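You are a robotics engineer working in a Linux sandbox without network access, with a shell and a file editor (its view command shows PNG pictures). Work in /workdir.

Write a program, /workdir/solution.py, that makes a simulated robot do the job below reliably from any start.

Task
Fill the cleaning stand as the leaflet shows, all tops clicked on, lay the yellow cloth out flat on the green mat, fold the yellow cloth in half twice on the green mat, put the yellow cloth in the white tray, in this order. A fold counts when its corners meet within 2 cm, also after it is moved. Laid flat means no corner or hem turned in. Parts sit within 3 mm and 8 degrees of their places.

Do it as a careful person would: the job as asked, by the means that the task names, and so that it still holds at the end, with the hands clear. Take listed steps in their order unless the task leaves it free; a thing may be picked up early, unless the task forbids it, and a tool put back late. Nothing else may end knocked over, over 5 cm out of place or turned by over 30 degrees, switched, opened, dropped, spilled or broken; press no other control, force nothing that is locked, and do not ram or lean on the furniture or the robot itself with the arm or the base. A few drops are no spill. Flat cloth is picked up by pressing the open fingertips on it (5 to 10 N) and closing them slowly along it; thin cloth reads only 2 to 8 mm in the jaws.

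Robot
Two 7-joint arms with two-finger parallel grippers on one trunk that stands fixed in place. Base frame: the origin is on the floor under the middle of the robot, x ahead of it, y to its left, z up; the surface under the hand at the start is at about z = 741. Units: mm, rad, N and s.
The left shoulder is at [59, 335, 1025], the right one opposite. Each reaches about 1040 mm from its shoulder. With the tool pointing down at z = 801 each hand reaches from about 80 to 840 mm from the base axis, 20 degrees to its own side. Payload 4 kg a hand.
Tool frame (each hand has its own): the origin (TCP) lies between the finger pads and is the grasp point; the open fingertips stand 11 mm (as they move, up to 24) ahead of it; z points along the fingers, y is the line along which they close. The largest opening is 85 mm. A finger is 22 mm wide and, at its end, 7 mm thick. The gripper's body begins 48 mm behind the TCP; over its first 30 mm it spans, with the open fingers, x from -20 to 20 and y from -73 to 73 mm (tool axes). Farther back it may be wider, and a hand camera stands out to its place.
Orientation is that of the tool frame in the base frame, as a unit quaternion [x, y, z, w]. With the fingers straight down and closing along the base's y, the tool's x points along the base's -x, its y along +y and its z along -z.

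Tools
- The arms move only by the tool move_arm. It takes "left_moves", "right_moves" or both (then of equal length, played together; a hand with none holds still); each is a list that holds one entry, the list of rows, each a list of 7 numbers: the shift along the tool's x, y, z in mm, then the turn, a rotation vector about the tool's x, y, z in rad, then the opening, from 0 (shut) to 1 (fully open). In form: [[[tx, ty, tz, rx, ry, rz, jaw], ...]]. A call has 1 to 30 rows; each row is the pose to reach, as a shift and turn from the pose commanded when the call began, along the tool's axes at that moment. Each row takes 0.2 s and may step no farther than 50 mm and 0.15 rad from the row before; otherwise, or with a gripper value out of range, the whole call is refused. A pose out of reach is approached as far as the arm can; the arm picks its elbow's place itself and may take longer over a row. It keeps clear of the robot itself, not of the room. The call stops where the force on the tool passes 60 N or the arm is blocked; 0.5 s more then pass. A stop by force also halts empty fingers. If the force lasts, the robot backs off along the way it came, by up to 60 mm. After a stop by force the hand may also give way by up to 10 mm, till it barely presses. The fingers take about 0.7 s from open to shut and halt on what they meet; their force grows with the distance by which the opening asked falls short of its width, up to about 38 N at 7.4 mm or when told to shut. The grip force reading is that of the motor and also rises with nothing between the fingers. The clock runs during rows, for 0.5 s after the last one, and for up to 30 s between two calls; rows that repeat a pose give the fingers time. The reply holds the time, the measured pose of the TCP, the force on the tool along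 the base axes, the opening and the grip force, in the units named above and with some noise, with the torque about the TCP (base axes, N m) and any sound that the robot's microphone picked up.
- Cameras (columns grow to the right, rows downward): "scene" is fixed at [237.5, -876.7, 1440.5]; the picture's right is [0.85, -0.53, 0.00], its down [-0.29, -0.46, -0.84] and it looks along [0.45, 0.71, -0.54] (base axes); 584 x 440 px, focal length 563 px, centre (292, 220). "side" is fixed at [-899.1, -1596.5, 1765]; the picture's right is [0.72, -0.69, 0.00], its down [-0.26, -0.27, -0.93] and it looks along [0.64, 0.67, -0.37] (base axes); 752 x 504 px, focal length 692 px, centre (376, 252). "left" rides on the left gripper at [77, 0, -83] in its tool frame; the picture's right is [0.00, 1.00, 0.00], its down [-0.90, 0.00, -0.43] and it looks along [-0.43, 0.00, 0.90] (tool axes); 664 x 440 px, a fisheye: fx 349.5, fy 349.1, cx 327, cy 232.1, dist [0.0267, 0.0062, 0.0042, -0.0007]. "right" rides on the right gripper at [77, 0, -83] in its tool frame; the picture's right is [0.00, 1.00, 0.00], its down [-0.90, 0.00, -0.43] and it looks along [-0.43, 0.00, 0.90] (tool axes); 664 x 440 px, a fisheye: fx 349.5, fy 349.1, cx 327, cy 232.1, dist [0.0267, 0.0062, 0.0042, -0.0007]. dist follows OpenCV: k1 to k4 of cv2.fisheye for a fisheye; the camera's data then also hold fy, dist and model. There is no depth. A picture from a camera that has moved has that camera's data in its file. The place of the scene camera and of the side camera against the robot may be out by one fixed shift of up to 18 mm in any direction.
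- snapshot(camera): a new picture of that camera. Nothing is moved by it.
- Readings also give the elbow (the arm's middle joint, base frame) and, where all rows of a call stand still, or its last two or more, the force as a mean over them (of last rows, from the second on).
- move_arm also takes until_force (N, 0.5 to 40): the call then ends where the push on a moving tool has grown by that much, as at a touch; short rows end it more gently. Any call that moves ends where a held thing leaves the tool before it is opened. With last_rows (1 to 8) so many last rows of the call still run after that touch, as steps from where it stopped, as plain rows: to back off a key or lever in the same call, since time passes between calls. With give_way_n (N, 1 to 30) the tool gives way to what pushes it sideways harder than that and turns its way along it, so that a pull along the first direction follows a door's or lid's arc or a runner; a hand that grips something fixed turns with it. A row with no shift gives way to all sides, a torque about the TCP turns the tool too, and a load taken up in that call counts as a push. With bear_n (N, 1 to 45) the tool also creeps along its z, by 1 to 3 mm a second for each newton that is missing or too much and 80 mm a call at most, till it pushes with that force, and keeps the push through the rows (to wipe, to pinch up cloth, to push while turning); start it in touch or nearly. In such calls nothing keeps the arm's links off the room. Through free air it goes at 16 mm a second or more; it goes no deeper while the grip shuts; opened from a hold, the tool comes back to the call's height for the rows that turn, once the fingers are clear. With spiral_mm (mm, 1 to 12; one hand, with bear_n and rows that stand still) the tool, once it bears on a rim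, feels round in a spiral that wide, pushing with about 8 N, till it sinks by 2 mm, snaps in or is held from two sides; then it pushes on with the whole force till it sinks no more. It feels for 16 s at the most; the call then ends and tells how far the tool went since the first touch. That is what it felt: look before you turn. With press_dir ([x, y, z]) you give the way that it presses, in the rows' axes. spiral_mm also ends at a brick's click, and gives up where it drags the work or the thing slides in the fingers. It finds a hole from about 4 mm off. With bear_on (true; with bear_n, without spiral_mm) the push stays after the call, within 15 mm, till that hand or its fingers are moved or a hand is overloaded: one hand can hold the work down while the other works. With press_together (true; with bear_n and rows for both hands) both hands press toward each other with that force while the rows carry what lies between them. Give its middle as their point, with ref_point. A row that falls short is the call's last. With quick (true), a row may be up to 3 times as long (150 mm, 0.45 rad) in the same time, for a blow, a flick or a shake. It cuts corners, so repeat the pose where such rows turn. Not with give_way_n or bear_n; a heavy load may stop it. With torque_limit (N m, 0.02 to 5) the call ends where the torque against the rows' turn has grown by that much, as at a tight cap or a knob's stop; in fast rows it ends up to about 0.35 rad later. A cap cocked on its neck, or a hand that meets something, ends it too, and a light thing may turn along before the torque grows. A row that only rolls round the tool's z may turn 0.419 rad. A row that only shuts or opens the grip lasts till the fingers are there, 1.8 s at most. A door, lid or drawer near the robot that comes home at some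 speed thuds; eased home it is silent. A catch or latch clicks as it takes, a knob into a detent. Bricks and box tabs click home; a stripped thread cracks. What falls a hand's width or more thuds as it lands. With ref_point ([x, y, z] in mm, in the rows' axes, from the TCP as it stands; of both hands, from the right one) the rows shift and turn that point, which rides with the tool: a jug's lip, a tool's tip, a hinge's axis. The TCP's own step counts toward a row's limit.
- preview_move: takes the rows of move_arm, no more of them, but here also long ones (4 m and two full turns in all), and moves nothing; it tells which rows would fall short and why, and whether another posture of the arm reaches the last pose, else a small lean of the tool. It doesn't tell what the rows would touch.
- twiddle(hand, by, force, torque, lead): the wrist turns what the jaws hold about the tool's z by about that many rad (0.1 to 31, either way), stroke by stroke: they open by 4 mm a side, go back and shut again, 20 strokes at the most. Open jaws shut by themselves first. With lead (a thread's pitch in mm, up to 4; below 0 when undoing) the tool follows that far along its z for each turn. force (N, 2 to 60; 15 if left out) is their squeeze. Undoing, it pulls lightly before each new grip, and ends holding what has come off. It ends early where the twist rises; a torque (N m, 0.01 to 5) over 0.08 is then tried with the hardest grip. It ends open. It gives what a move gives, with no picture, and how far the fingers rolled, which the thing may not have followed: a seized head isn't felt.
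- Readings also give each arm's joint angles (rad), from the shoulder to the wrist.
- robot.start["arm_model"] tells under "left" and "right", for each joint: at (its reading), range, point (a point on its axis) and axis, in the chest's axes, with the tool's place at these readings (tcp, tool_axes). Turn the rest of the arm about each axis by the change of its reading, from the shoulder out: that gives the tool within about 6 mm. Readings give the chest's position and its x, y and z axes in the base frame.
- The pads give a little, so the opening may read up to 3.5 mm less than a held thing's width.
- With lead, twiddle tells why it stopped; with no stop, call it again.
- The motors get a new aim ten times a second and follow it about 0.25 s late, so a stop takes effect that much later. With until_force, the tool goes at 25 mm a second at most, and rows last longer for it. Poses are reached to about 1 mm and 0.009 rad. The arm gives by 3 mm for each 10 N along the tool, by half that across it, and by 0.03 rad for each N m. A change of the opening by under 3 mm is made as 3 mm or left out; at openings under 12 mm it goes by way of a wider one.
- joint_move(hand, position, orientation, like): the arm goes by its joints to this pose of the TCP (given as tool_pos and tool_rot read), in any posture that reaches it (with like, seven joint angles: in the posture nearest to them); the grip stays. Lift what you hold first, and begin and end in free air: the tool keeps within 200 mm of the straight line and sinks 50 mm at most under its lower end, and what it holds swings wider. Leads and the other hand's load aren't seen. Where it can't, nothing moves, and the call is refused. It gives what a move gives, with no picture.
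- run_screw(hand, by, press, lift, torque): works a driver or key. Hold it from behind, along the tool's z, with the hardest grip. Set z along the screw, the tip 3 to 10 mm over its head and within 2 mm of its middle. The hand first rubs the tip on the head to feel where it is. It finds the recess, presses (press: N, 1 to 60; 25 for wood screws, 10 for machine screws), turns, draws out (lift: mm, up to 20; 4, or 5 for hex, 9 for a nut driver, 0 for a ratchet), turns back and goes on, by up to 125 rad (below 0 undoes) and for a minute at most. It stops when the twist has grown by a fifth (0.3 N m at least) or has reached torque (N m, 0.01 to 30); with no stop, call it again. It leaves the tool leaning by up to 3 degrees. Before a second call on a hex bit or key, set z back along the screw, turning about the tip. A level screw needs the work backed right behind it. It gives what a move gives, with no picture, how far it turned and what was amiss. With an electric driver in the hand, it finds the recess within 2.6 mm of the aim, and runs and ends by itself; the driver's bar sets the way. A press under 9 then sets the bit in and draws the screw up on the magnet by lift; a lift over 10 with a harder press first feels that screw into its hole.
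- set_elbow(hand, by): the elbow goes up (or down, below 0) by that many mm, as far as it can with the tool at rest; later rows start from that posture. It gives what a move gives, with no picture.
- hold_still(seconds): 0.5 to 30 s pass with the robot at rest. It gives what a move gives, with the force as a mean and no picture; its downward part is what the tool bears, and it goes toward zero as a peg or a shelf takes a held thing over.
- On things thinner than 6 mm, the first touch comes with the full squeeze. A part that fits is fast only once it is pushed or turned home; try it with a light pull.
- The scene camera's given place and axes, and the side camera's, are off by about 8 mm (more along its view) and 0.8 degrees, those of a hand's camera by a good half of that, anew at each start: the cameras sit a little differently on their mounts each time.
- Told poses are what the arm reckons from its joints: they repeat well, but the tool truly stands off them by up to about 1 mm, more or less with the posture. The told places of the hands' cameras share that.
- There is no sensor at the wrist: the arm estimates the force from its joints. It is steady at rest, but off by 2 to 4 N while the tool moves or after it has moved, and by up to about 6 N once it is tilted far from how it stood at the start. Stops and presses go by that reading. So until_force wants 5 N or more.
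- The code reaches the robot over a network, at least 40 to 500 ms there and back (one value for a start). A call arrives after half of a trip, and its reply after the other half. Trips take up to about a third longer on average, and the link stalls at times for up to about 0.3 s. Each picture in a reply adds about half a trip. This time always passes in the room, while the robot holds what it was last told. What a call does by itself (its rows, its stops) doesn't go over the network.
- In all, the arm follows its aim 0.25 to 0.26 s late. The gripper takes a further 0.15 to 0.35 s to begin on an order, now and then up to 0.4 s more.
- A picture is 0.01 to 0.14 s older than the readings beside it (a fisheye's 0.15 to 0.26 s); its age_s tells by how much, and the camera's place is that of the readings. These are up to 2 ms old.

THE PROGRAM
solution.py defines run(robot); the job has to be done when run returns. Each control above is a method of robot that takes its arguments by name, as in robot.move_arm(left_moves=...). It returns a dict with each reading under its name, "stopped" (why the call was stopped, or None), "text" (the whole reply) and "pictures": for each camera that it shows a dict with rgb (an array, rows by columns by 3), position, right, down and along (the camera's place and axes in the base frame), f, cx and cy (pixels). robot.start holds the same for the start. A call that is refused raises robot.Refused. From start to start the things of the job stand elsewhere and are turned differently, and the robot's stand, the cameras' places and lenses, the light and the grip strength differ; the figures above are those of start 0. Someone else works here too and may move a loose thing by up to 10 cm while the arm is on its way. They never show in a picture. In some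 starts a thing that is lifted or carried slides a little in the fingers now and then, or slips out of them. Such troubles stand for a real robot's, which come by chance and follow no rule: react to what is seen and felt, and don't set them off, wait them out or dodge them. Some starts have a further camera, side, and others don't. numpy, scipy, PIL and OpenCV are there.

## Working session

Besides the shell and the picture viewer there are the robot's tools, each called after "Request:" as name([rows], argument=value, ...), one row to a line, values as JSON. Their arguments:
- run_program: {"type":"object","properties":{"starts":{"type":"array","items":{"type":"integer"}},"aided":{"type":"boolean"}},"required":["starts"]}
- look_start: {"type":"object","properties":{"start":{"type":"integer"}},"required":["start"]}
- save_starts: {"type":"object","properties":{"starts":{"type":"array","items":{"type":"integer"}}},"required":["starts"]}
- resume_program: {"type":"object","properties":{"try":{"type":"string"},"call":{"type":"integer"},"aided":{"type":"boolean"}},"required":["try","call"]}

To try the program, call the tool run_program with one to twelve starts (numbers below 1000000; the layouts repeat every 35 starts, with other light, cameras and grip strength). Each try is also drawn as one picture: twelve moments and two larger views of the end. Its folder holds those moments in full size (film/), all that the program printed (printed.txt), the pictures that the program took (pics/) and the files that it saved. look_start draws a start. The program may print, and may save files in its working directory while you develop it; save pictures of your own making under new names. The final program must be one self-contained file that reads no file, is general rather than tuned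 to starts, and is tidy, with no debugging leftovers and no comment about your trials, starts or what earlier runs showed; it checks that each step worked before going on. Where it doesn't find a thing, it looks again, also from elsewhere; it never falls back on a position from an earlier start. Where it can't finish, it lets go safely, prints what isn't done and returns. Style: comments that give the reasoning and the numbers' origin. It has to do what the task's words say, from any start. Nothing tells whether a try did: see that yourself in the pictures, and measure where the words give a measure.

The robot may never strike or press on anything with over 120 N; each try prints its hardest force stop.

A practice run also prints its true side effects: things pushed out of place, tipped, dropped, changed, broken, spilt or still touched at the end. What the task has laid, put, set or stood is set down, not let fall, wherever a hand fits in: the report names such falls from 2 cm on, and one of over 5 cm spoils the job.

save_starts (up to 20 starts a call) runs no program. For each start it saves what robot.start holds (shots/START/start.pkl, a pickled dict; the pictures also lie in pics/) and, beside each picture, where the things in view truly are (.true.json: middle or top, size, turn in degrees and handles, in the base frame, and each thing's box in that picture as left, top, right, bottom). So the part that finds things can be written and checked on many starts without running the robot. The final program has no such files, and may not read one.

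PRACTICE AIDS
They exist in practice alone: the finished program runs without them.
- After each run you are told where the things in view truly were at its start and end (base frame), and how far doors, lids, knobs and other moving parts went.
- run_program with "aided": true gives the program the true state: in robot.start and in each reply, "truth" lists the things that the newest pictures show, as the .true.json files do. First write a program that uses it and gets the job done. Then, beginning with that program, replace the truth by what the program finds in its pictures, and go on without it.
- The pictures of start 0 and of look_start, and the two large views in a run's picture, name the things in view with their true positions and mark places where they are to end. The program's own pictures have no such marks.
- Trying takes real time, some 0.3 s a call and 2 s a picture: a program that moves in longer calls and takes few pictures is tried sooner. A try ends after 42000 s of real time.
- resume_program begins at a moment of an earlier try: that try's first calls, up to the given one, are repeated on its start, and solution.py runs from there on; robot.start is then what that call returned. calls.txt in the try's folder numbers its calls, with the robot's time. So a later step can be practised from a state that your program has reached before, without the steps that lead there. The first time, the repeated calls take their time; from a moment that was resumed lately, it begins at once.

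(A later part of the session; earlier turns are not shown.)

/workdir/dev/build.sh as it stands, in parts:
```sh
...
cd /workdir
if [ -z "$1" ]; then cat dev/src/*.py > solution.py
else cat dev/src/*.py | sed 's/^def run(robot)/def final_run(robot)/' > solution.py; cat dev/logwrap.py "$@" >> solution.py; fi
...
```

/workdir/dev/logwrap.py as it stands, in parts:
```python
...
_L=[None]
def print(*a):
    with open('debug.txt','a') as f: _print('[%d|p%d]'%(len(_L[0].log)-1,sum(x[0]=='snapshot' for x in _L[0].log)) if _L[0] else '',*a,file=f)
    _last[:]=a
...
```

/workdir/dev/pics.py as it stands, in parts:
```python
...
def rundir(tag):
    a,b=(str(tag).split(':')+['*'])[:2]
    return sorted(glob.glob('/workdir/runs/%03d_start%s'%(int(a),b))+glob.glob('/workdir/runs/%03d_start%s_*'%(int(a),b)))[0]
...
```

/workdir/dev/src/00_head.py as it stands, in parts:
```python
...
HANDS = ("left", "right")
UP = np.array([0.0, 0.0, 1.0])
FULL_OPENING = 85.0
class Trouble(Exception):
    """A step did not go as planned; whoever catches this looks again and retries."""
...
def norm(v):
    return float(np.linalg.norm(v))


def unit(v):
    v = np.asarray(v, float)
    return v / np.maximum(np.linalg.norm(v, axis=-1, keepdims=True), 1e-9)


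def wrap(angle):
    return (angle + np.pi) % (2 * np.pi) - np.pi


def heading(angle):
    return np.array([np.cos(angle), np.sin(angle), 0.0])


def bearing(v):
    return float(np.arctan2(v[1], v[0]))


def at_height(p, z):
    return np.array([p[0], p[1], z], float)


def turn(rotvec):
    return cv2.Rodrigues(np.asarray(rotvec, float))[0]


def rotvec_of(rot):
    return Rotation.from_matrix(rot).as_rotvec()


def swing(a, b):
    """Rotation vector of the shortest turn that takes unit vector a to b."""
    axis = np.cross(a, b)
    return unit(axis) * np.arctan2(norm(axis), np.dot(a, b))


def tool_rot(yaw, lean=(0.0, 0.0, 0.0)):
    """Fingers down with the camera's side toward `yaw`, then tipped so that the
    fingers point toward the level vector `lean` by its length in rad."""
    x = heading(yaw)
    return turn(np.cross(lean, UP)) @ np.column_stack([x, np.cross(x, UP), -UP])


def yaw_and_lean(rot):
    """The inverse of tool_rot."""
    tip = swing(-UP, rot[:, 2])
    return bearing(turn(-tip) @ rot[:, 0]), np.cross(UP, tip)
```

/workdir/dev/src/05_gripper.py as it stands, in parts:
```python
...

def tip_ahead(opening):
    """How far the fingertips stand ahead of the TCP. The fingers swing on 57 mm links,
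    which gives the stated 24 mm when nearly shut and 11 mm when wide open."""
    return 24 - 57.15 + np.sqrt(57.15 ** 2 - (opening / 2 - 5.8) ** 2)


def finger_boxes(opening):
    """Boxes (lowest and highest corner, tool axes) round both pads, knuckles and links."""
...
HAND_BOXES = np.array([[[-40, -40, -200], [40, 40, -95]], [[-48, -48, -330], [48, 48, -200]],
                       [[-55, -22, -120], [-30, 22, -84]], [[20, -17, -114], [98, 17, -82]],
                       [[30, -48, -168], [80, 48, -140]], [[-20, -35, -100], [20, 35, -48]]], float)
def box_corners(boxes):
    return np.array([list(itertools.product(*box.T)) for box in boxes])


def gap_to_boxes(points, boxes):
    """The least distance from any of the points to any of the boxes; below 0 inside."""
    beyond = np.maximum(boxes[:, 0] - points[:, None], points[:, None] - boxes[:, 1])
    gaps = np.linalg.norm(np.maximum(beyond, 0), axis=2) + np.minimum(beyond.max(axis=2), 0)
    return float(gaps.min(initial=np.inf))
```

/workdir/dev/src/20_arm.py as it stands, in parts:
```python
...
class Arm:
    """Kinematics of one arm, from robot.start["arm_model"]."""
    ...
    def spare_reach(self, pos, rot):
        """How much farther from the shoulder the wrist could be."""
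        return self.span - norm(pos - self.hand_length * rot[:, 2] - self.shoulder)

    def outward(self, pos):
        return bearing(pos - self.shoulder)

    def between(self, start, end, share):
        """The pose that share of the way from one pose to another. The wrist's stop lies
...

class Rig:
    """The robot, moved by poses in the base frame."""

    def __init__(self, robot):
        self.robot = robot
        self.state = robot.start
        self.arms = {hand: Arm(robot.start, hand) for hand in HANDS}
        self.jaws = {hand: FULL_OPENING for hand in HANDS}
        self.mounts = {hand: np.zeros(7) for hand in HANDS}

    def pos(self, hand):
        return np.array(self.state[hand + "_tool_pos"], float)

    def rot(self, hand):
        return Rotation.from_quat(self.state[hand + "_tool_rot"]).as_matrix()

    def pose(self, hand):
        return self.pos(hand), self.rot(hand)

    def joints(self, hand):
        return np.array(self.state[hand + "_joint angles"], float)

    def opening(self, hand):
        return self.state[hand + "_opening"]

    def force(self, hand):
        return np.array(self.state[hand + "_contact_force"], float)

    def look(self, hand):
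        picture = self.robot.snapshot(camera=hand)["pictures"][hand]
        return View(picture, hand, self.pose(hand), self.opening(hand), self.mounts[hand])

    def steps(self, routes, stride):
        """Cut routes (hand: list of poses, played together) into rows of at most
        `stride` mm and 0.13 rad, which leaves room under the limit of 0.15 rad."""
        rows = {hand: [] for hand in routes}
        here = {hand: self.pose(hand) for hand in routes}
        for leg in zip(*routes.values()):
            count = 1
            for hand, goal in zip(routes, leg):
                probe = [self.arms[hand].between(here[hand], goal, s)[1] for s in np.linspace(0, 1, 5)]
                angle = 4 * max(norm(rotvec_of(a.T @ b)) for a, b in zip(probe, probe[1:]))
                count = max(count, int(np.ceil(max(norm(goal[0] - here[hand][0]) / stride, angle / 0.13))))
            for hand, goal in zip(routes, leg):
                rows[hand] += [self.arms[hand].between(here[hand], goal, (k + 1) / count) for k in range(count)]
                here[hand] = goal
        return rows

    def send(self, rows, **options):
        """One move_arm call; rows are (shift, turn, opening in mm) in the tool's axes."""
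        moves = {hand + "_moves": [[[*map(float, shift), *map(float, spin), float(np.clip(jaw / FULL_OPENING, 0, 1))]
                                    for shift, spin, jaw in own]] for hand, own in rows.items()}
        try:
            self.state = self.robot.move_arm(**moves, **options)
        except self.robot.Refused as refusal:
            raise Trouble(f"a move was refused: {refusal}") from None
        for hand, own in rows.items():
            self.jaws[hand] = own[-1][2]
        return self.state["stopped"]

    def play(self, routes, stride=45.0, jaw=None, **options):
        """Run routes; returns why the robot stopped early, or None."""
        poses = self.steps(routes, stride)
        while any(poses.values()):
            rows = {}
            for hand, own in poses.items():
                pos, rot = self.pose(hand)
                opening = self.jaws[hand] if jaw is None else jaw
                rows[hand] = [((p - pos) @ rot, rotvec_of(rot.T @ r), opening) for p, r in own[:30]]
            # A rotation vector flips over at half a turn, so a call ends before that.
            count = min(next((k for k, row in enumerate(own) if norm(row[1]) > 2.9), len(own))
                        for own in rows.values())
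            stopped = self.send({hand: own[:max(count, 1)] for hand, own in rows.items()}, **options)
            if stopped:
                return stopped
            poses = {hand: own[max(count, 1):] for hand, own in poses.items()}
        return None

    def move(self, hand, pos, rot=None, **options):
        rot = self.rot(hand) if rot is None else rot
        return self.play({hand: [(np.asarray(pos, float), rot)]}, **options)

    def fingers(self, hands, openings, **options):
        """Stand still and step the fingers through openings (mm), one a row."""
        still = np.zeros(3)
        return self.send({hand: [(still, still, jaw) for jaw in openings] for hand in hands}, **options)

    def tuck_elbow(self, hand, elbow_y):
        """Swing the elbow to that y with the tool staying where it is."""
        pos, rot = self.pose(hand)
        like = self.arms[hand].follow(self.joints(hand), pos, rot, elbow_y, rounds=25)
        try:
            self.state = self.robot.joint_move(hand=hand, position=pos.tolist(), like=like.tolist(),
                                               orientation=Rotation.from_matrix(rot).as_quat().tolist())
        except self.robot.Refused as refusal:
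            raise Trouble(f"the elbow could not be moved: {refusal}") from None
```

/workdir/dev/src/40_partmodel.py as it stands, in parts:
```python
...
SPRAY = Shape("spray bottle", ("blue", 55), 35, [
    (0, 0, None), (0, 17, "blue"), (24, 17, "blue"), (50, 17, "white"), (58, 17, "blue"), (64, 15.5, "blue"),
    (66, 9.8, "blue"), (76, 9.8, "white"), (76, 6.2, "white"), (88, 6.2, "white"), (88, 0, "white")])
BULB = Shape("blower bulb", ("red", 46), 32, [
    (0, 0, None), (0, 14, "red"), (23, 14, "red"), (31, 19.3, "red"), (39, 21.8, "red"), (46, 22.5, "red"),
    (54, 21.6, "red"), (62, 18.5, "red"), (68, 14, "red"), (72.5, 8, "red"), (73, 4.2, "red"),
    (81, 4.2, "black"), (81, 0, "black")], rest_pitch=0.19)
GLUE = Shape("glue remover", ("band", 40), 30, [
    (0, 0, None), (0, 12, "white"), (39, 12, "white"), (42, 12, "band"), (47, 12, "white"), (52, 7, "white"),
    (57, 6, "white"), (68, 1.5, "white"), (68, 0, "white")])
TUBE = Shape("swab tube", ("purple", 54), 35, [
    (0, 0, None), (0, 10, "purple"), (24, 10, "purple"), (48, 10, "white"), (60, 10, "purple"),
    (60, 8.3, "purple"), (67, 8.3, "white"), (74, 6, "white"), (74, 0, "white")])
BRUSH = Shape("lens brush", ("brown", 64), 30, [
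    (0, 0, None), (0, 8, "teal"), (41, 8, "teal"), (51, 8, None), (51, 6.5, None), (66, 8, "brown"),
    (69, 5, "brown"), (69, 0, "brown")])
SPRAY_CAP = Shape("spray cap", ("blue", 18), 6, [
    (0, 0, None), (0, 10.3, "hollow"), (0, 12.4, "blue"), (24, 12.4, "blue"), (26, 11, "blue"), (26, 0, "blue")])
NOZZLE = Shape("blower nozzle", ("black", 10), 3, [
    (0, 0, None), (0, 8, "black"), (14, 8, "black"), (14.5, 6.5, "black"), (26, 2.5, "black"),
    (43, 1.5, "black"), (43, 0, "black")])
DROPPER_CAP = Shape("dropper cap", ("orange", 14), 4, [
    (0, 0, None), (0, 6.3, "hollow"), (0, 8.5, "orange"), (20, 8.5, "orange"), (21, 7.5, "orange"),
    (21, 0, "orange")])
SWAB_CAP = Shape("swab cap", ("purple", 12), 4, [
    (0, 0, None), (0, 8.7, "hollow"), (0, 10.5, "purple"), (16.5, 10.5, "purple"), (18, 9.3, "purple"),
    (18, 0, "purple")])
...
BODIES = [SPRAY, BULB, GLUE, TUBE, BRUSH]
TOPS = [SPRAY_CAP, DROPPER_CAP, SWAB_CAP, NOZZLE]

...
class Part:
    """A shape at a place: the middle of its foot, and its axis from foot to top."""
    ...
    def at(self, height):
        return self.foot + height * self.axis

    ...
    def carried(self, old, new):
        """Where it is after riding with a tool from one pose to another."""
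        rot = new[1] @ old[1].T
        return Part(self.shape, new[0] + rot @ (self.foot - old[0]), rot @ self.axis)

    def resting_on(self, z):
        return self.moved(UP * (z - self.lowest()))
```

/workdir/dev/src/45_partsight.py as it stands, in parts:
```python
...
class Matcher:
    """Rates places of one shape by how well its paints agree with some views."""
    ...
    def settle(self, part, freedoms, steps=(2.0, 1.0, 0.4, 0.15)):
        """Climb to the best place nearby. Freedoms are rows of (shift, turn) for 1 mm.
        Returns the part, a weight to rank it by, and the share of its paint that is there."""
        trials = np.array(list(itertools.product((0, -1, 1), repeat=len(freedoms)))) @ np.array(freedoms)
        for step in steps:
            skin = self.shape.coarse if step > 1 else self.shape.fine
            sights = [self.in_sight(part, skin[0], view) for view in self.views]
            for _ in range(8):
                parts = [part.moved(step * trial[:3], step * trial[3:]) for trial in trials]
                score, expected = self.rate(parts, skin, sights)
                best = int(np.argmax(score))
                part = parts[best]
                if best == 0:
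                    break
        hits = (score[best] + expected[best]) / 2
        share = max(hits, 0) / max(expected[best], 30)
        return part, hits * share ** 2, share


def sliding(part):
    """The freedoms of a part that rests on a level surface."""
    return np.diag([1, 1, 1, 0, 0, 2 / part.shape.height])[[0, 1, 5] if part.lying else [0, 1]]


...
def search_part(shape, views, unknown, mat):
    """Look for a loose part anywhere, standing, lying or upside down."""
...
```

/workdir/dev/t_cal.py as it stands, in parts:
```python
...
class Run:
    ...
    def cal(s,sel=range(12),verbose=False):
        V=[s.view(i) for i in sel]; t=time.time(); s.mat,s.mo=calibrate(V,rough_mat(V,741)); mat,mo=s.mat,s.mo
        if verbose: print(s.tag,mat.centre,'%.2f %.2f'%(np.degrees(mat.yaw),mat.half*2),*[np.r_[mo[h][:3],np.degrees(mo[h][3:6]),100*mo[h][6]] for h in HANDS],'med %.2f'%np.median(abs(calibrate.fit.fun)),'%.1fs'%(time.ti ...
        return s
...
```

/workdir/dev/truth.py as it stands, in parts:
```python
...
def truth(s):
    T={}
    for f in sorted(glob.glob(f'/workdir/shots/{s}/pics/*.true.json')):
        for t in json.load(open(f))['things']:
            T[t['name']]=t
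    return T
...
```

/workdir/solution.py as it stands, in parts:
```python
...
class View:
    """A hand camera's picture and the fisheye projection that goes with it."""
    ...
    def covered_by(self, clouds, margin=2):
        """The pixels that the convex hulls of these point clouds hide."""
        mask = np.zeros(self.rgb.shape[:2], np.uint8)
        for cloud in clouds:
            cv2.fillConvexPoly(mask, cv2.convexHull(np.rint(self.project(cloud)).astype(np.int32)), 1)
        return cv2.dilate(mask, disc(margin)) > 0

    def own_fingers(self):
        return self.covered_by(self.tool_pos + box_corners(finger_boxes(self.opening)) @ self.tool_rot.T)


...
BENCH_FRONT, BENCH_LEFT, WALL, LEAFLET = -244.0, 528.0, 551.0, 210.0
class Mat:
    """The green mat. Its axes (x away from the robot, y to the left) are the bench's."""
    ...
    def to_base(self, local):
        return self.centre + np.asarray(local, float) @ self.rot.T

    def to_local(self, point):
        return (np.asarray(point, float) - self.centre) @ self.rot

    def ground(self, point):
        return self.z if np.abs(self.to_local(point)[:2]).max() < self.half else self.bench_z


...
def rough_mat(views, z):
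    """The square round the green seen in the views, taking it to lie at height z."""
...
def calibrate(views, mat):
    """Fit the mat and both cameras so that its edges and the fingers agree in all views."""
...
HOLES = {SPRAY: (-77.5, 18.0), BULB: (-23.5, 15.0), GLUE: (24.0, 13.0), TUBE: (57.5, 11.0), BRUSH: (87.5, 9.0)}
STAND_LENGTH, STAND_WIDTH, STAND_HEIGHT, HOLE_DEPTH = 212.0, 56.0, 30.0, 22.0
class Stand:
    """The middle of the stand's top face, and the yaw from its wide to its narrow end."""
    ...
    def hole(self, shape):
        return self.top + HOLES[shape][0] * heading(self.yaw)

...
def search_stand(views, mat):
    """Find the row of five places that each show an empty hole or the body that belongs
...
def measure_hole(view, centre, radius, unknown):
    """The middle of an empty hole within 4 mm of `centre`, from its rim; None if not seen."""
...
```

```bash
cd /workdir && python3 - <<'E'
s=open('dev/build.sh').read()
s=s.replace('then cat dev/src/*.py > solution.py',"then cat dev/src/*.py | grep -v '#DEV' > solution.py")
open('dev/build.sh','w').write(s)
s=open('dev/src/45_partsight.py').read()
s=s.replace('return part, hits * share ** 2, share','return part, np.sqrt(max(hits, 0)) * share ** 3 * (1.4 if part.upright else 1), share')
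open('dev/src/45_partsight.py','w').write(s)
s=open('dev/src/00_head.py').read()
s=s.replace('''def yaw_and_lean(''','''def pitched(yaw, pitch):
    """The tool tipped about the line along which it closes; above 0 the camera rises."""
    return tool_rot(yaw, pitch * heading(yaw))


def yaw_and_lean(''')
open('dev/src/00_head.py','w').write(s)
s=open('dev/src/20_arm.py').read()
i=s.index('class Rig:')
s=s[:i]+'''class Rig:
    """The robot, moved by poses in the base frame."""

    def __init__(self, robot):
        self.robot = robot
        self.state = robot.start
        self.arms = {hand: Arm(robot.start, hand) for hand in HANDS}
        self.jaws = {hand: FULL_OPENING for hand in HANDS}
        self.mounts = {hand: np.zeros(7) for hand in HANDS}

    def pos(self, hand):
        return np.array(self.state[hand + "_tool_pos"], float)

    def rot(self, hand):
        return Rotation.from_quat(self.state[hand + "_tool_rot"]).as_matrix()

    def pose(self, hand):
        return self.pos(hand), self.rot(hand)

    def joints(self, hand):
        return np.array(self.state[hand + "_joint angles"], float)

    def opening(self, hand):
        return self.state[hand + "_opening"]

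    def force(self, hand):
        return np.array(self.state[hand + "_contact_force"], float)

    def look(self, hand):
        picture = self.robot.snapshot(camera=hand)["pictures"][hand]
        return View(picture, hand, self.pose(hand), self.opening(hand), self.mounts[hand])

    def steps(self, routes, stride):
        """Cut routes (hand: list of poses, played together) into rows of at most
        `stride` mm and 0.13 rad, which leaves room under the limit of 0.15 rad."""
        rows = {hand: [] for hand in routes}
        here = {hand: self.pose(hand) for hand in routes}
        for leg in zip(*routes.values()):
            count = 1
            for hand, goal in zip(routes, leg):
                probe = [self.arms[hand].between(here[hand], goal, s)[1] for s in np.linspace(0, 1, 5)]
                angle = 4 * max(norm(rotvec_of(a.T @ b)) for a, b in zip(probe, probe[1:]))
                count = max(count, int(np.ceil(max(norm(goal[0] - here[hand][0]) / stride, angle / 0.13))))
            for hand, goal in zip(routes, leg):
                rows[hand] += [self.arms[hand].between(here[hand], goal, (k + 1) / count) for k in range(count)]
                here[hand] = goal
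        return rows

    def send(self, rows, **options):
        """One move_arm call; rows are (shift, turn, opening in mm) in the tool's axes."""
        moves = {hand + "_moves": [[[*map(float, shift), *map(float, spin), float(np.clip(jaw / FULL_OPENING, 0, 1))]
                                    for shift, spin, jaw in own]] for hand, own in rows.items()}
        try:
            self.state = self.robot.move_arm(**moves, **options)
        except self.robot.Refused as refusal:
            raise Trouble(f"a move was refused: {refusal}") from None
        for hand, own in rows.items():
            self.jaws[hand] = own[-1][2]
        return self.state["stopped"]

    def play(self, routes, stride=45.0, jaw=None, **options):
        """Run routes; returns why the robot stopped early, or None. Two resting rows end
        them, because pictures lag the readings and the arm takes that long to settle."""
        poses = {hand: own + own[-1:] * 2 for hand, own in self.steps(routes, stride).items()}
        while any(poses.values()):
            rows = {}
            for hand, own in poses.items():
                pos, rot = self.pose(hand)
                opening = self.jaws[hand] if jaw is None else jaw
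                rows[hand] = [((p - pos) @ rot, rotvec_of(rot.T @ r), opening) for p, r in own[:30]]
            # A rotation vector flips over at half a turn, so a call ends before that.
            count = min(next((k for k, row in enumerate(own) if norm(row[1]) > 2.9), len(own))
                        for own in rows.values())
            stopped = self.send({hand: own[:max(count, 1)] for hand, own in rows.items()}, **options)
            if stopped:
                return stopped
            poses = {hand: own[max(count, 1):] for hand, own in poses.items()}
        return None

    def travel(self, routes, within=3.0, **options):
        """Run routes through free air, and make sure that the hands arrive."""
        for _ in range(3):
            if stopped := self.play(routes, **options):
                raise Trouble(stopped)
            routes = {hand: own[-1:] for hand, own in routes.items()}
            miss = max(norm(self.pos(hand) - own[0][0]) for hand, own in routes.items())
            if miss < within:
                return
        if miss > max(within, 3):
            raise Trouble(f"a hand stays {miss:.0f} mm short of its aim")

    def go(self, hand, pos, rot=None, **options):
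        self.travel({hand: [(np.asarray(pos, float), self.rot(hand) if rot is None else rot)]}, **options)

    def feel(self, hand, pos, rot=None, force=6.0, stride=4.0):
        """Move slowly until the push has grown by `force`; tells whether it did."""
        goal = (np.asarray(pos, float), self.rot(hand) if rot is None else rot)
        return bool(self.play({hand: [goal]}, stride, until_force=force))

    def fingers(self, hands, openings, **options):
        """Stand still and step the fingers through openings (mm), one a row."""
        still = np.zeros(3)
        return self.send({hand: [(still, still, jaw) for jaw in openings] for hand in hands}, **options)

    def look_at(self, hand, target, distance, rot):
        """A picture with the target that far away, in the part clear of the fingers."""
        self.go(hand, target - rot @ (distance * unit([-0.2, 0, 1]) + HAND_CAMERA), rot, within=30)
        return self.look(hand)

'''+s[s.index('    def tuck_elbow'):]
open('dev/src/20_arm.py','w').write(s)
s=open('dev/src/05_gripper.py').read()
s=s.replace('''def tip_ahead''','''HAND_CAMERA = np.array([77.0, 0.0, -83.0])


def tip_ahead''',1)
open('dev/src/05_gripper.py','w').write(s)
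s=open('dev/src/40_partmodel.py').read()
s=s.replace('("red", 46), 32','("red", 46), 35').replace('''TOPS = [SPRAY_CAP, DROPPER_CAP, SWAB_CAP, NOZZLE]''','''# Each top's body, and how high its foot sits above that body's foot once it has clicked.
TOPS = {SPRAY_CAP: (SPRAY, 66.0), SWAB_CAP: (TUBE, 60.0), DROPPER_CAP: (GLUE, 50.0), NOZZLE: (BULB, 73.0)}''')
open('dev/src/40_partmodel.py','w').write(s)
E
cat > dev/src/55_bench.py <<'E'

# ---------------------------------------------------------------- what is where on the bench

TOOL_FRAME = (np.zeros(3), np.eye(3))


class Bench:
    """The last known places of the stand and of the loose and the fitted parts."""

    def __init__(self, mat):
        self.mat, self.stand = mat, None
        self.loose, self.fitted = {}, []

    def seat(self, shape):
        """The part where it belongs."""
        body, height = TOPS.get(shape, (shape, 0.0))
        return Part(shape, self.stand.hole(body) + UP * (height - HOLE_DEPTH))

    def parts(self, without=None):
        return [part for part in [*self.loose.values(), *map(self.seat, self.fitted)] if part.shape is not without]

    def cloud(self, without=None):
        return np.vstack([self.stand.cloud()] + [part.cloud() for part in self.parts(without)])

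    def clearance(self, pose, opening, cloud, held=None):
        """How near the hand, and what it holds, come to the things, the wall and the leaflet."""
        pos, rot = pose
        boxes = np.vstack([HAND_BOXES, finger_boxes(opening)])
        corners = self.mat.to_local(pos + box_corners(boxes) @ rot.T)
        room = min(WALL - corners[..., 1].max(), corners[:len(HAND_BOXES), :, 2].min(),
                   LEAFLET - (corners[..., 0] - 0.2 * corners[..., 2]).max())  # the leaflet leans back
        if held:
            boxes = np.vstack([boxes, [[held.cloud().min(0), held.cloud().max(0)]]])
        return min(room, gap_to_boxes((cloud[np.linalg.norm(cloud - pos, axis=1) < 220] - pos) @ rot, boxes))

    def hidden(self, view, shape, place=None):
        """Pixels that say nothing about a part: the fingers, parts of its own colour,
        and whatever stands in front of its place."""
        reach = np.inf if place is None else norm((place - view.pos)[:2])
        clouds = [other.cloud() for other in self.parts(shape)
                  if shape is NOZZLE or other.shape.mark_paint in shape.paints
                  or norm((other.middle - view.pos)[:2]) < reach + 3]
        if shape is NOZZLE:  # the stand's holes and flanks are dark too
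            clouds.append(self.stand.cloud())
        return view.own_fingers() | view.covered_by(clouds)

    def search(self, shape, views):
        part, share = search_part(shape, views, [self.hidden(view, shape) for view in views], self.mat)
        print('search', shape.name, part.middle, part.axis, 'share %.2f' % share, ERR(part)) #DEV
        return part if share > 0.4 else None

    def survey(self, views):
        """Find everything anew; large parts first, as small ones could pass for bits of them."""
        self.stand, quality = search_stand(views, self.mat)
        print('stand', self.stand.top, np.degrees(self.stand.yaw), quality, ERR(self.stand)) #DEV
        if quality < 0.5:
            raise Trouble("the cleaning stand is not in view")
        self.loose = {}
        for shape in (BULB, SPRAY, TUBE, BRUSH, SPRAY_CAP, SWAB_CAP, DROPPER_CAP, GLUE, NOZZLE):
            if shape not in self.fitted and (part := self.search(shape, views)):
                self.loose[shape] = part

    def sight(self, part, views, freedoms, floor=-np.inf, held=None):
        """A close look at a part that should be within a few mm of `part`."""
        unknown = [self.hidden(view, part.shape, part.middle) | view.covered_by([held.cloud()] if held else [])
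                   for view in views]
        found, _, share = Matcher(part.shape, views, unknown, floor).settle(part, freedoms)
        print('sight', part.shape.name, found.middle - part.middle, 'share %.2f' % share, ERR(found)) #DEV
        return found if share > 0.5 and norm(found.middle - part.middle) < 12 else None

    def track_stand(self, view, held=None):
        """Update the stand from the holes and bodies that a close view shows.
        Returns the middle of each, at the height of the top face."""
        blocked = view.own_fingers() | view.covered_by([part.cloud() for part in self.parts() + [held] if part])
        seen = {}
        for shape, (_, radius) in HOLES.items():
            if shape in self.fitted:
                seat = self.seat(shape)
                if body := self.sight(seat, [view], sliding(seat), self.stand.top[2], held):
                    seen[shape] = at_height(body.foot, self.stand.top[2])
            elif (centre := measure_hole(view, self.stand.hole(shape), radius, blocked)) is not None:
                seen[shape] = centre
        if len(seen) < 2:
            raise Trouble("the stand is no longer where it was")
        fit = least_squares(lambda v: np.concatenate(
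            [(Stand(self.stand.top + [*v[:2], 0], self.stand.yaw + v[2] / 100).hole(shape) - centre)[:2]
             for shape, centre in seen.items()] + [0.1 * v]), np.zeros(3), loss="soft_l1", f_scale=0.5)
        self.stand = Stand(self.stand.top + [*fit.x[:2], 0], self.stand.yaw + fit.x[2] / 100)
        print('track', fit.x, fit.fun[:-3], ERR(self.stand)) #DEV
        if np.median(np.abs(fit.fun[:-3])) > 1.5:
            raise Trouble("the stand's holes are not where they should be")
        return seen

    def free_spot(self, near):
        """A clear place on the mat to set a part down and take it anew."""
        cloud = self.cloud()[:, :2]
        spots = self.mat.to_base([[x, y, 0] for x in range(-140, -30, 25) for y in range(-60, 150, 25)])
        return max(spots, key=lambda spot: min(np.linalg.norm(cloud - spot[:2], axis=1).min(), 130)
                   - 0.1 * norm(spot - near))

E
cat > dev/src/60_fitter.py <<'E'

# ---------------------------------------------------------------- filling the stand

# A quarter turn of a part between two grips is split unevenly: leaning by 35 degrees with
# the camera underneath, or by 55 with it on top, the hand stays 25 mm off the bench.
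TIPPING = (np.radians(55), np.radians(-35))
FINGER_GAP = 7.0  # on each side of a part while the fingers pass it


class Fitter:
    """Fills the stand with the left hand. A held part is kept in the tool's frame."""

    hand = "left"

    def __init__(self, rig, bench):
        self.rig, self.bench, self.mat = rig, bench, bench.mat
        self.arm = rig.arms[self.hand]
        self.held = self.first_look = None

    def in_hand(self):
        return self.held and self.held.carried(TOOL_FRAME, self.rig.pose(self.hand))

    def rise(self, height):
        """Go straight up until the TCP is at least that high above the bench."""
        pos = self.rig.pos(self.hand)
        if pos[2] < self.mat.z + height - 5:
            self.rig.go(self.hand, at_height(pos, self.mat.z + height), within=8)

    def mind_elbow(self):
        """The elbow drifts as the wrist turns; bring it back if it nears the wall."""
        elbow = np.array(self.rig.state[self.hand + "_elbow"])
        gap = WALL - self.mat.to_local(elbow)[1]
        if gap < 190:
            self.rig.tuck_elbow(self.hand, elbow[1] + gap - 250)

    def survey(self, attempt=0):
        """Look at the left half of the bench from several sides, and differently each time."""
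        self.rise(180)
        views = []
        for x, y, yaw, pitch in ((-70, 320, -0.3, 0.25), (-50, 290, -1.57, 0.1), (-50, 340, -1.4, -0.35),
                                 (-70, 330, -2.2, -0.15), (-60, 60, -1.2, 0.1), (60, 150, -2.0, -0.2))[:6 if attempt else 4]:
            self.mind_elbow()
            target = self.mat.to_base([x, y, 0] + 30 * np.sign(attempt) * heading(2.4 * attempt))
            views.append(self.rig.look_at(self.hand, target, 360, pitched(self.mat.yaw + yaw, pitch)))
        self.bench.survey(views)

    def cross(self, pos, rot, **options):
        """Up, across and down to a pose, as low as clears everything: less far to fall."""
        start, cloud = self.rig.pose(self.hand), self.bench.cloud()
        opening = max(self.rig.opening(self.hand), options.get("jaw", 0))
        shares = np.linspace(0, 1, 12 + int(norm(pos - start[0]) / 20))
        for z in max(start[0][2], pos[2]) + np.arange(0, 170, 10):
            ends = (at_height(start[0], z), start[1]), (at_height(pos, z), rot)
            way = [self.arm.between(*ends, share) for share in shares]
            # No height helps against the wall, so the need is no more than the wall leaves.
            if all(self.bench.clearance(pose, opening, cloud, self.held)
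                   >= min(10, self.bench.clearance(pose, opening, cloud[:0]))
                   and not (self.held and self.held.carried(TOOL_FRAME, pose).lowest() < self.mat.z + 10)
                   for pose in way):
                break
        self.rig.travel({self.hand: [ends[0], ends[0], ends[1], ends[1], (pos, rot)]}, **options)

    def grip_pose(self, part, yaw, pitch, roll):
        shape = part.shape
        rot = turn(part.axis * roll) @ pitched(yaw, pitch)
        tipping = pitch in TIPPING
        if tipping:  # less deep, so that the pads' corners clear the bench after the turn too
            reach = shape.grip + 3
            tips = part.at(reach if rot[:, 2] @ part.axis < 0 else shape.height - reach)
        else:
            tips = part.at(shape.grip) if part.upright else part.at(shape.grip + 6) + 8 * rot[:, 2]
        lowest = tips[2] - 11 * abs(rot[2, 0]) - (shape.radius + FINGER_GAP + 7) * abs(rot[2, 1])
        way_out = rot[:, 0] / rot[2, 0] if tipping else UP
        tips = tips + way_out * max(self.mat.ground(tips) + 1.5 - lowest, 0)
        return tips - tip_ahead(2 * shape.radius) * rot[:, 2], rot

    def plan_grip(self, part):
        """The handiest grip that has room. One that lets a lying part be stood up is best."""
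        if part.lying:
            to_foot = bearing(-part.axis)
            ways = [(to_foot + side * np.pi + skew, pitch, roll,
                     (0 if pitch in TIPPING else 3 + 3 * abs(pitch)) + 12 * abs(skew) + 20 * abs(roll))
                    for side in (0, 1) for pitch in (TIPPING[side], 0, -0.25, -0.45, 0.3)
                    for skew in (0, -0.3, 0.3) for roll in (0, -0.12, 0.12, -0.22, 0.22)]
        else:
            ways = [(self.mat.yaw - np.pi / 2 + off, pitch, 0, 1.5 * abs(off) + 10 * abs(pitch))
                    for off in np.arange(-0.8, 2.9, 0.2)
                    for pitch in ((0, -0.15, -0.3, -0.42, 0.2) if part.upright else TIPPING)]
        cloud, best = self.bench.cloud(part.shape), (-np.inf, None)
        for yaw, pitch, roll, cost in sorted(ways, key=lambda way: way[3]):
            if 14 - cost <= best[0]:
                break
            pos, rot = self.grip_pose(part, yaw, pitch, roll)
            if abs(wrap(yaw - self.arm.outward(pos))) > 2.3 or self.arm.spare_reach(pos + 100 * UP, rot) < 5:
                continue
            room = min(self.bench.clearance((pos + UP * height, rot), 2 * (part.shape.radius + FINGER_GAP), cloud)
                       for height in (0, 20, 45))
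            if room > 1 and min(room, 14) - cost > best[0]:
                best = (min(room, 14) - cost, (pos, rot))
                note = (yaw, pitch, roll, room) #DEV
        if best[1] is None:
            raise Trouble(f"there is no room to grip the {part.shape.name}")
        print('grip plan', np.array(note)) #DEV
        return best[1]

    def pick(self, shape):
        rig, hand, bench, width = self.rig, self.hand, self.bench, 2 * shape.radius
        if shape not in bench.loose:
            raise Trouble(f"the {shape.name} is not in view")
        part = bench.loose[shape]
        pos, rot = self.plan_grip(part)
        self.rise(150)
        self.mind_elbow()
        # It may have been moved meanwhile, so look from just above it and again beside it.
        over = part.cloud()[:, 2].max() + 40 - pos[2]
        self.cross(pos + UP * over, rot, jaw=width + 2 * FINGER_GAP)
        for height in (over, 0):
            seen = bench.sight(part, [rig.look(hand)], sliding(part))
            if not seen or seen.axis @ part.axis < 0.96:
                raise Trouble(f"the {shape.name} is no longer where it was")
            pos = pos + seen.at(shape.grip + 6) - part.at(shape.grip + 6)
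            part = bench.loose[shape] = seen
            if norm(pos + UP * height - rig.pos(hand)) > (2 if height else 0.8):
                rig.go(hand, pos + UP * height, rot)
            if height and rig.feel(hand, pos, rot, force=8, stride=5):
                if rig.pos(hand)[2] > pos[2] + 3:
                    raise Trouble(f"the hand met something on its way to the {shape.name}")
                pos[2] = rig.pos(hand)[2] + 1
        rig.fingers([hand], [width + 5, width + 1, 0, 0])
        print('closed', rig.opening(hand)) #DEV
        if abs(rig.opening(hand) - (width - 1)) > 3.5:
            raise Trouble(f"the fingers did not close on the {shape.name}")
        del bench.loose[shape]
        # Closing centres the part between the pads and lines it up with them.
        local = part.carried(rig.pose(hand), TOOL_FRAME)
        self.held = Part(shape, local.foot * [1, 0, 1], unit(local.axis * [1, 0, 1]))
        self.first_look = self.look_in_hand(rig.look(hand))

    def look_in_hand(self, view):
        """How the held part appears to sit: it can slide between the pads and swivel."""
        x, y, z = view.tool_rot.T
        freedoms = [np.r_[x, 0, 0, 0], np.r_[z, 0, 0, 0], np.r_[0, 0, 0, y * 2 / self.held.shape.height]]
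        seen, _, share = Matcher(self.held.shape, [view], [view.own_fingers()]).settle(self.in_hand(), freedoms)
        seen = seen.carried((view.tool_pos, view.tool_rot), TOOL_FRAME)
        print('in hand', seen.middle - self.held.middle, '%.1f deg share %.2f' % (np.degrees(swing(self.held.axis, seen.axis)[1]), share), ERR(self.in_hand())) #DEV
        return seen

    def check_hold(self):
        if self.rig.opening(self.hand) < 2 * self.held.shape.radius - 6:
            name, self.held = self.held.shape.name, None
            raise Trouble(f"the {name} slipped out of the fingers")

    def upright_pitch(self):
        """The tool's pitch at which the held part stands upright."""
        return np.arctan2(self.held.axis[0], -self.held.axis[2])

    def let_go(self):
        width = 2 * self.held.shape.radius
        self.held = None
        self.rig.fingers([self.hand], [width + 3, width + 2 * FINGER_GAP])

    def set_down(self):
        """Put the held part on the mat: upright if this grip allows it, else lying so that
        the next grip will."""
        rig, hand, shape = self.rig, self.hand, self.held.shape
        spot = self.bench.free_spot(rig.pos(hand))
        pitch = self.upright_pitch()
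        if not TIPPING[1] - 0.15 < pitch < TIPPING[0] + 0.15:
            pitch -= np.sign(pitch) * (np.pi / 2 - shape.rest_pitch)
        # The hand leans across the arm, where it needs no extra reach.
        rot = pitched(self.arm.outward(spot) - np.pi / 2, np.clip(pitch, TIPPING[1] - 0.15, TIPPING[0] + 0.15))
        part = self.held.carried(TOOL_FRAME, (np.zeros(3), rot))
        pos = spot - at_height(part.middle, part.lowest())
        self.cross(pos + 12 * UP, rot)
        self.check_hold()
        self.look_in_hand(rig.look(hand)) #DEV
        rig.feel(hand, pos - 8 * UP, rot, stride=2)
        print('set down at', rig.pos(hand) - pos) #DEV
        part = self.in_hand()
        self.bench.loose[shape] = (Part(shape, part.foot) if part.upright else part).resting_on(self.mat.z)
        self.let_go()
        self.rise(shape.height + 60)

    def fit(self):
        """Put the held part into its hole, or onto its body."""
        rig, hand, bench, shape = self.rig, self.hand, self.bench, self.held.shape
        body = TOPS[shape][0] if shape in TOPS else shape
        entry = body.height - TOPS[shape][1] if shape in TOPS else HOLE_DEPTH
        # The fingers close across the stand, and the camera looks from its narrow end.
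        rot = pitched(bench.stand.yaw, self.upright_pitch())
        to_tcp = -rot @ self.held.foot
        beside = -45 * np.cross(UP, heading(bench.stand.yaw))
        self.cross(bench.seat(shape).foot + UP * (entry + 15) + to_tcp + beside, rot)
        self.check_hold()
        view = rig.look(hand)
        self.look_in_hand(view)
        seen = bench.track_stand(view, self.in_hand())
        # A body has 1 mm of play in its hole.
        play = seen.get(body, bench.stand.hole(body)) - bench.stand.hole(body)
        home = bench.seat(shape).foot + to_tcp + play * min(1, 1 / max(norm(play), 0.1))
        rig.travel({hand: [(home + UP * (entry + 15), rot)] * 2 + [(home + UP * (entry + 6), rot)]}, within=0.5)
        rig.look(hand); print('above', ERR(self.in_hand()), TRUE(shape), TRUE(body)) #DEV
        rig.feel(hand, home - 6 * UP, rot, stride=3)
        print('touch', rig.pos(hand) - home, rig.state.get('heard')) #DEV
        if shape in TOPS:
            for force in (12, 20, 28, 36):
                rig.feel(hand, rig.pos(hand) - UP * (0.3 * force + 4), rot, force=force, stride=1)
                print('press', force, rig.pos(hand) - home, rig.force(hand), rig.state.get('heard'), (rig.state['stopped'] or '')[:30]) #DEV
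                if rig.state.get('heard'): break
        self.let_go()
        bench.fitted.append(shape)
        self.rise(170)
        rig.look(hand); print('placed', TRUE(shape), TRUE(body)) #DEV

    def recover(self, attempt):
        if self.held:
            try:
                self.set_down()
            except Trouble:
                self.held = None
        self.rig.fingers([self.hand], [min(self.rig.opening(self.hand) + 10, FULL_OPENING)])
        self.rise(180)
        self.rig.fingers([self.hand], [FULL_OPENING])
        self.survey(attempt)

    def fill(self):
        self.survey()
        for shape in BODIES + list(TOPS):
            for attempt in range(6):
                try:
                    print('=====', shape.name, attempt, self.rig.state['time_s']) #DEV
                    self.pick(shape)
                    if abs(self.upright_pitch()) > 0.5:
                        self.set_down()
                    else:
                        self.fit()
                        break
                except Trouble as trouble:
                    print('TROUBLE', trouble) #DEV
                    self.recover(attempt + 1)

E
cat > dev/src/90_main.py <<'E'

# ---------------------------------------------------------------- the whole job

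def park(rig, hand):
    rig.go(hand, [430, 270, 1030] if hand == "left" else [430, -400, 1030], tool_rot(0), jaw=FULL_OPENING, within=30)


def find_mat(rig):
    """Find the mat, and calibrate both hand cameras on it from four sides each."""
    bench_z = 741.0  # as given; the fit finds the true height
    park(rig, "right")
    rig.tuck_elbow("left", 230)
    rig.go("left", [520, 130, 1050], tool_rot(-2.2), within=30)
    mat = rough_mat([rig.look("left")], bench_z)
    views = []
    for hand, side in (("left", 1), ("right", -1)):
        for distance, yaw, lean in ((370, -2.2, 0.2), (300, -1.2, 0.5), (380, 0, 0.1), (250, 0, 0.7), (330, 1.0, 0.1)):
            target = mat.centre + [-70, 70 * side, 0]
            out = rig.arms[hand].outward(target)
            views.append(rig.look_at(hand, target, distance, tool_rot(out + side * yaw, lean * heading(out))))
            mat = rough_mat(views, bench_z)
        park(rig, hand)
    mat, rig.mounts = calibrate(views, mat)
    print('mat', mat.centre, np.degrees(mat.yaw), mat.half * 2, *[m * [1, 1, 1, 57, 57, 57, 100] for m in rig.mounts.values()], np.median(abs(calibrate.fit.fun))); SAVE(mat, rig.mounts) #DEV
    return mat

E
cat >> dev/logwrap.py <<'E'
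_N=dict(zip([SPRAY,BULB,GLUE,TUBE,BRUSH,SPRAY_CAP,NOZZLE,DROPPER_CAP,SWAB_CAP],['screen spray bottle','dust blower bulb','glue remover bottle','swab tube','lens brush','spray cap','blower nozzle','dropper cap','swab cap']))
def TRUE(shape):
    t=_L[0].truth.get(_N[shape]); return t and (t['centre'],t['tilt'])
def ERR(p):
    t=_L[0].truth.get(_N[p.shape] if isinstance(p,Part) else 'cleaning stand')
    if not t: return ''
    if isinstance(p,Part): return 'ERR %s tilt %.0f/%d'%(np.round(p.middle-t['centre'],1),np.degrees(np.arccos(np.clip(p.axis[2],-1,1))),t['tilt'])
    return 'ERR %s yaw %.1f'%(np.round(p.top-UP*15-t['centre'],1),np.degrees(wrap(p.yaw-np.radians(t['yaw']))))
def SAVE(mat,mo):
    _pk.dump((np.r_[mat.centre,mat.yaw,2*mat.half],mo),open('cal.pkl','wb')); print('true mat',_L[0].truth.get('green mat'))
E
cat >> dev/t_cal.py <<'E'
sol.ERR=lambda p:''; sol.TRUE=lambda p:''
def load(tag):
    import pickle; m,mo=pickle.load(open(rundir(tag)+'/cal.pkl','rb')); R=Run(tag,mo); R.mat=Mat(*m); return R
E
cat > dev/e3.py <<'E'
def main(robot):
    rig=Rig(robot); mat=find_mat(rig); bench=Bench(mat); f=Fitter(rig,bench); f.fill(); f.survey(); print('done',[s.name for s in bench.fitted])
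E
dev/build.sh dev/e3.py
```

```text
(no output)
```

Request:
run_program(starts=[0,9,33], aided=true)

```text
start 0: the program ran to its end; ended at 545 s after 284 calls; force stops 0; side effects: none; picture: runs/008_start0/film.png
truly, at the start (base frame, mm): screen spray bottle middle [447.0, 433.0, 783.0], turned -11.0 degrees; dust blower bulb middle [584.0, 410.0, 780.0], turned -148.0 degrees; glue remover bottle middle [454.0, 357.0, 773.0], turned -65.0 degrees; swab tube middle [455.0, 510.0, 776.0], turned -33.0 degrees; lens brush middle [438.0, 301.0, 774.0], turned -79.0 degrees; spray cap middle [518.0, 258.0, 752.0], turned 13.0 degrees; blower nozzle middle [590.0, 303.0, 747.0], turned -52.0 degrees; dropper cap middle [519.0, 337.0, 748.0], turned -89.0 degrees; swab cap middle [444.0, 252.0, 748.0], turned 75.0 degrees; yellow cloth middle [495.0, -374.0, 758.0], its own corners [[580.0, -338.0, 740.0], [553.0, -418.0, 740.0], [424.0, -395.0, 740.0], [416.0, -272.0, 740.0]], 29% lying open; green mat top [586.0, 11.0, 741.0], turned -93.0 degrees; tray top [771.0, -354.0, 743.0], turned -55.0 degrees; cleaning stand middle [675.0, 336.0, 754.0], turned -93.0 degrees
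truly, at the end (base frame, mm): screen spray bottle middle [681.0, 411.0, 791.0], turned -11.0 degrees; dust blower bulb middle [678.0, 357.0, 788.0], turned -150.0 degrees; glue remover bottle middle [674.0, 311.0, 781.0], turned -70.0 degrees; swab tube middle [673.0, 275.0, 784.0], turned -56.0 degrees; lens brush middle [670.0, 245.0, 782.0], turned -81.0 degrees; blower nozzle middle [776.0, 402.0, 747.0], turned 114.0 degrees; dropper cap middle [774.0, 370.0, 750.0], turned 174.0 degrees; swab cap middle [673.0, 275.0, 816.0], turned 74.0 degrees; yellow cloth middle [495.0, -374.0, 758.0], its own corners [[580.0, -338.0, 740.0], [553.0, -418.0, 740.0], [424.0, -395.0, 740.0], [416.0, -272.0, 740.0]], 29% lying open; green mat top [586.0, 11.0, 741.0], turned -93.0 degrees; tray top [771.0, -354.0, 743.0], turned -55.0 degrees; cleaning stand middle [676.0, 334.0, 754.0], turned -93.0 degrees; teal mailer left inner wall middle [487.0, -597.0, 741.0], turned to 0.0 degrees (shut 90.0, open 0.0); teal mailer left wall top middle [485.0, -634.0, 741.0], turned to 0.0 degrees (shut 90.0, open 0.0); teal mailer left outer wall middle [482.0, -672.0, 741.0], turned to 0.0 degrees (shut 90.0, open 0.0); teal mailer left front ear middle [382.0, -674.0, 741.0], turned to -0.0 degrees (shut 90.0, open 0.0)
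truly, parts that move: teal mailer left inner wall turns from 90 (shut) to 0 (open) degrees: 0 at the start, 0 to 0 on the way, 0 at the end; teal mailer left wall top turns from 90 (shut) to 0 (open) degrees: 0 at the start, 0 to 0 on the way, 0 at the end; teal mailer left outer wall turns from 90 (shut) to 0 (open) degrees: 0 at the start, 0 to 0 on the way, 0 at the end; teal mailer left front ear turns from 90 (shut) to 0 (open) degrees: -0 at the start, -0 to -0 on the way, -0 at the end
real 516 s; done ['spray bottle', 'blower bulb', 'glue remover', 'swab tube', 'lens brush', 'spray cap', 'swab cap', 'dropper cap', 'blower nozzle']

start 9: the program ran to its end; ended at 40 s after 16 calls; force stops 0; side effects: none; picture: runs/008_start9/film.png
truly, at the start (base frame, mm): screen spray bottle middle [533.0, 370.0, 784.0], turned 117.0 degrees; dust blower bulb middle [562.0, 461.0, 780.0], turned 165.0 degrees; glue remover bottle middle [540.0, 229.0, 773.0], turned 165.0 degrees; swab tube middle [591.0, 222.0, 776.0], turned -89.0 degrees; lens brush middle [476.0, 279.0, 774.0], turned -113.0 degrees; spray cap middle [591.0, 352.0, 752.0], turned -99.0 degrees; blower nozzle middle [464.0, 436.0, 747.0], turned -171.0 degrees; dropper cap middle [566.0, 522.0, 748.0], turned -71.0 degrees; swab cap middle [548.0, 280.0, 748.0], turned -37.0 degrees; yellow cloth middle [530.0, -365.0, 758.0], its own corners [[615.0, -366.0, 747.0], [562.0, -432.0, 740.0], [451.0, -357.0, 740.0], [530.0, -256.0, 743.0]], 29% lying open; green mat top [620.0, 6.0, 742.0], turned -89.0 degrees; tray top [860.0, -318.0, 743.0], turned -85.0 degrees; cleaning stand middle [683.0, 337.0, 754.0], turned -89.0 degrees
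truly, at the end (base frame, mm): screen spray bottle middle [533.0, 370.0, 784.0], turned 117.0 degrees; dust blower bulb middle [562.0, 461.0, 780.0], turned 165.0 degrees; glue remover bottle middle [540.0, 229.0, 773.0], turned 165.0 degrees; swab tube middle [591.0, 222.0, 776.0], turned -89.0 degrees; lens brush middle [476.0, 279.0, 774.0], turned -113.0 degrees; spray cap middle [591.0, 352.0, 752.0], turned -99.0 degrees; blower nozzle middle [464.0, 436.0, 747.0], turned -171.0 degrees; swab cap middle [548.0, 280.0, 748.0], turned -37.0 degrees; yellow cloth middle [530.0, -365.0, 758.0], its own corners [[615.0, -366.0, 747.0], [562.0, -432.0, 740.0], [451.0, -357.0, 740.0], [530.0, -256.0, 743.0]], 29% lying open; green mat top [620.0, 6.0, 742.0], turned -89.0 degrees; tray top [860.0, -318.0, 743.0], turned -85.0 degrees; cleaning stand middle [683.0, 337.0, 754.0], turned -89.0 degrees; teal mailer left inner wall middle [568.0, -607.0, 741.0], turned to 0.0 degrees (shut 90.0, open 0.0); teal mailer left wall top middle [569.0, -645.0, 741.0], turned to 0.0 degrees (shut 90.0, open 0.0); teal mailer left front ear middle [470.0, -693.0, 741.0], turned to -0.0 degrees (shut 90.0, open 0.0); teal mailer left outer wall middle [570.0, -682.0, 741.0], turned to 0.0 degrees (shut 90.0, open 0.0)
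truly, parts that move: teal mailer left inner wall turns from 90 (shut) to 0 (open) degrees: 0 at the start, 0 to 0 on the way, 0 at the end; teal mailer left wall top turns from 90 (shut) to 0 (open) degrees: 0 at the start, 0 to 0 on the way, 0 at the end; teal mailer left front ear turns from 90 (shut) to 0 (open) degrees: -0 at the start, -0 to -0 on the way, -0 at the end; teal mailer left outer wall turns from 90 (shut) to 0 (open) degrees: 0 at the start, 0 to 0 on the way, 0 at the end
d: [(np.asarray(pos, float), self.rot(hand) if rot is None else rot)]}, **options)
    ~~~~~~~~~~~^^^^^^^^^^^^^^^^^^^^^^^^^^^^^^^^^^^^^^^^^^^^^^^^^^^^^^^^^^^^^^^^^^^^^^^^^^^^^^^^^^^^^^^
  File "solution.py", line 367, in travel
    raise Trouble(stopped)
<run_path>.Trouble: stopped in row 5 (left hand): the arm was blocked (forearm on something outside); the commanded pose is now the measured one

real 25 s; Traceback (most recent call last):
  File "solution.py", line 1262, in run
    try: main(L)
         ~~~~^^^
  File "solution.py", line 1277, in main
    rig=Rig(robot); mat=find_mat(rig); bench=Bench

start 33: the program ran to its end; ended at 33 s after 16 calls; force stops 0; side effects: none; picture: runs/008_start33/film.png
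truly, at the start (base frame, mm): screen spray bottle middle [467.0, 250.0, 792.0], turned 106.0 degrees; dust blower bulb middle [557.0, 433.0, 789.0], turned -5.0 degrees; glue remover bottle middle [591.0, 252.0, 782.0], turned -16.0 degrees; swab tube middle [411.0, 246.0, 758.0], turned 5.0 degrees; lens brush middle [375.0, 246.0, 783.0], turned -68.0 degrees; spray cap middle [342.0, 424.0, 761.0], turned -7.0 degrees; blower nozzle middle [483.0, 391.0, 756.0], turned -107.0 degrees; dropper cap middle [394.0, 306.0, 757.0], turned 123.0 degrees; swab cap middle [546.0, 319.0, 757.0], turned 100.0 degrees; yellow cloth middle [488.0, -317.0, 765.0], its own corners [[574.0, -292.0, 749.0], [544.0, -372.0, 749.0], [419.0, -341.0, 749.0], [420.0, -204.0, 749.0]], 32% lying open; green mat top [591.0, 12.0, 750.0], turned -87.0 degrees; tray top [843.0, -313.0, 752.0], turned -92.0 degrees; cleaning stand middle [642.0, 345.0, 763.0], turned -87.0 degrees
truly, at the end (base frame, mm): screen spray bottle middle [467.0, 250.0, 792.0], turned 106.0 degrees; dust blower bulb middle [557.0, 433.0, 789.0], turned -5.0 degrees; glue remover bottle middle [591.0, 252.0, 782.0], turned -16.0 degrees; swab tube middle [411.0, 246.0, 758.0], turned 5.0 degrees; lens brush middle [375.0, 246.0, 783.0], turned -68.0 degrees; spray cap middle [342.0, 424.0, 761.0], turned -7.0 degrees; blower nozzle middle [483.0, 391.0, 756.0], turned -107.0 degrees; dropper cap middle [394.0, 306.0, 757.0], turned 123.0 degrees; swab cap middle [546.0, 319.0, 757.0], turned 100.0 degrees; yellow cloth middle [488.0, -317.0, 765.0], its own corners [[574.0, -292.0, 749.0], [544.0, -372.0, 749.0], [419.0, -341.0, 749.0], [420.0, -204.0, 749.0]], 32% lying open; green mat top [591.0, 12.0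, 750.0], turned -87.0 degrees; tray top [843.0, -313.0, 752.0], turned -92.0 degrees; cleaning stand middle [642.0, 345.0, 763.0], turned -87.0 degrees; teal mailer left inner wall middle [563.0, -603.0, 750.0], turned to 0.0 degrees (shut 90.0, open 0.0); teal mailer left wall top middle [565.0, -640.0, 750.0], turned to 0.0 degrees (shut 90.0, open 0.0); teal mailer left front ear middle [469.0, -692.0, 750.0], turned to -0.0 degrees (shut 90.0, open 0.0)
truly, parts that move: teal mailer left inner wall turns from 90 (shut) to 0 (open) degrees: 0 at the start, 0 to 0 on the way, 0 at the end; teal mailer left wall top turns from 90 (shut) to 0 (open) degrees: 0 at the start, 0 to 0 on the way, 0 at the end; teal mailer left front ear turns from 90 (shut) to 0 (open) degrees: -0 at the start, -0 to -0 on the way, -0 at the end
 [(np.asarray(pos, float), self.rot(hand) if rot is None else rot)]}, **options)
    ~~~~~~~~~~~^^^^^^^^^^^^^^^^^^^^^^^^^^^^^^^^^^^^^^^^^^^^^^^^^^^^^^^^^^^^^^^^^^^^^^^^^^^^^^^^^^^^^^^
  File "solution.py", line 367, in travel
    raise Trouble(stopped)
<run_path>.Trouble: stopped in row 6 (left hand): the arm was blocked (upper arm on something outside); the commanded pose is now the measured one

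real 22 s; Traceback (most recent call last):
  File "solution.py", line 1262, in run
    try: main(L)
         ~~~~^^^
  File "solution.py", line 1277, in main
    rig=Rig(robot); mat=find_mat(rig); bench=Bench
```

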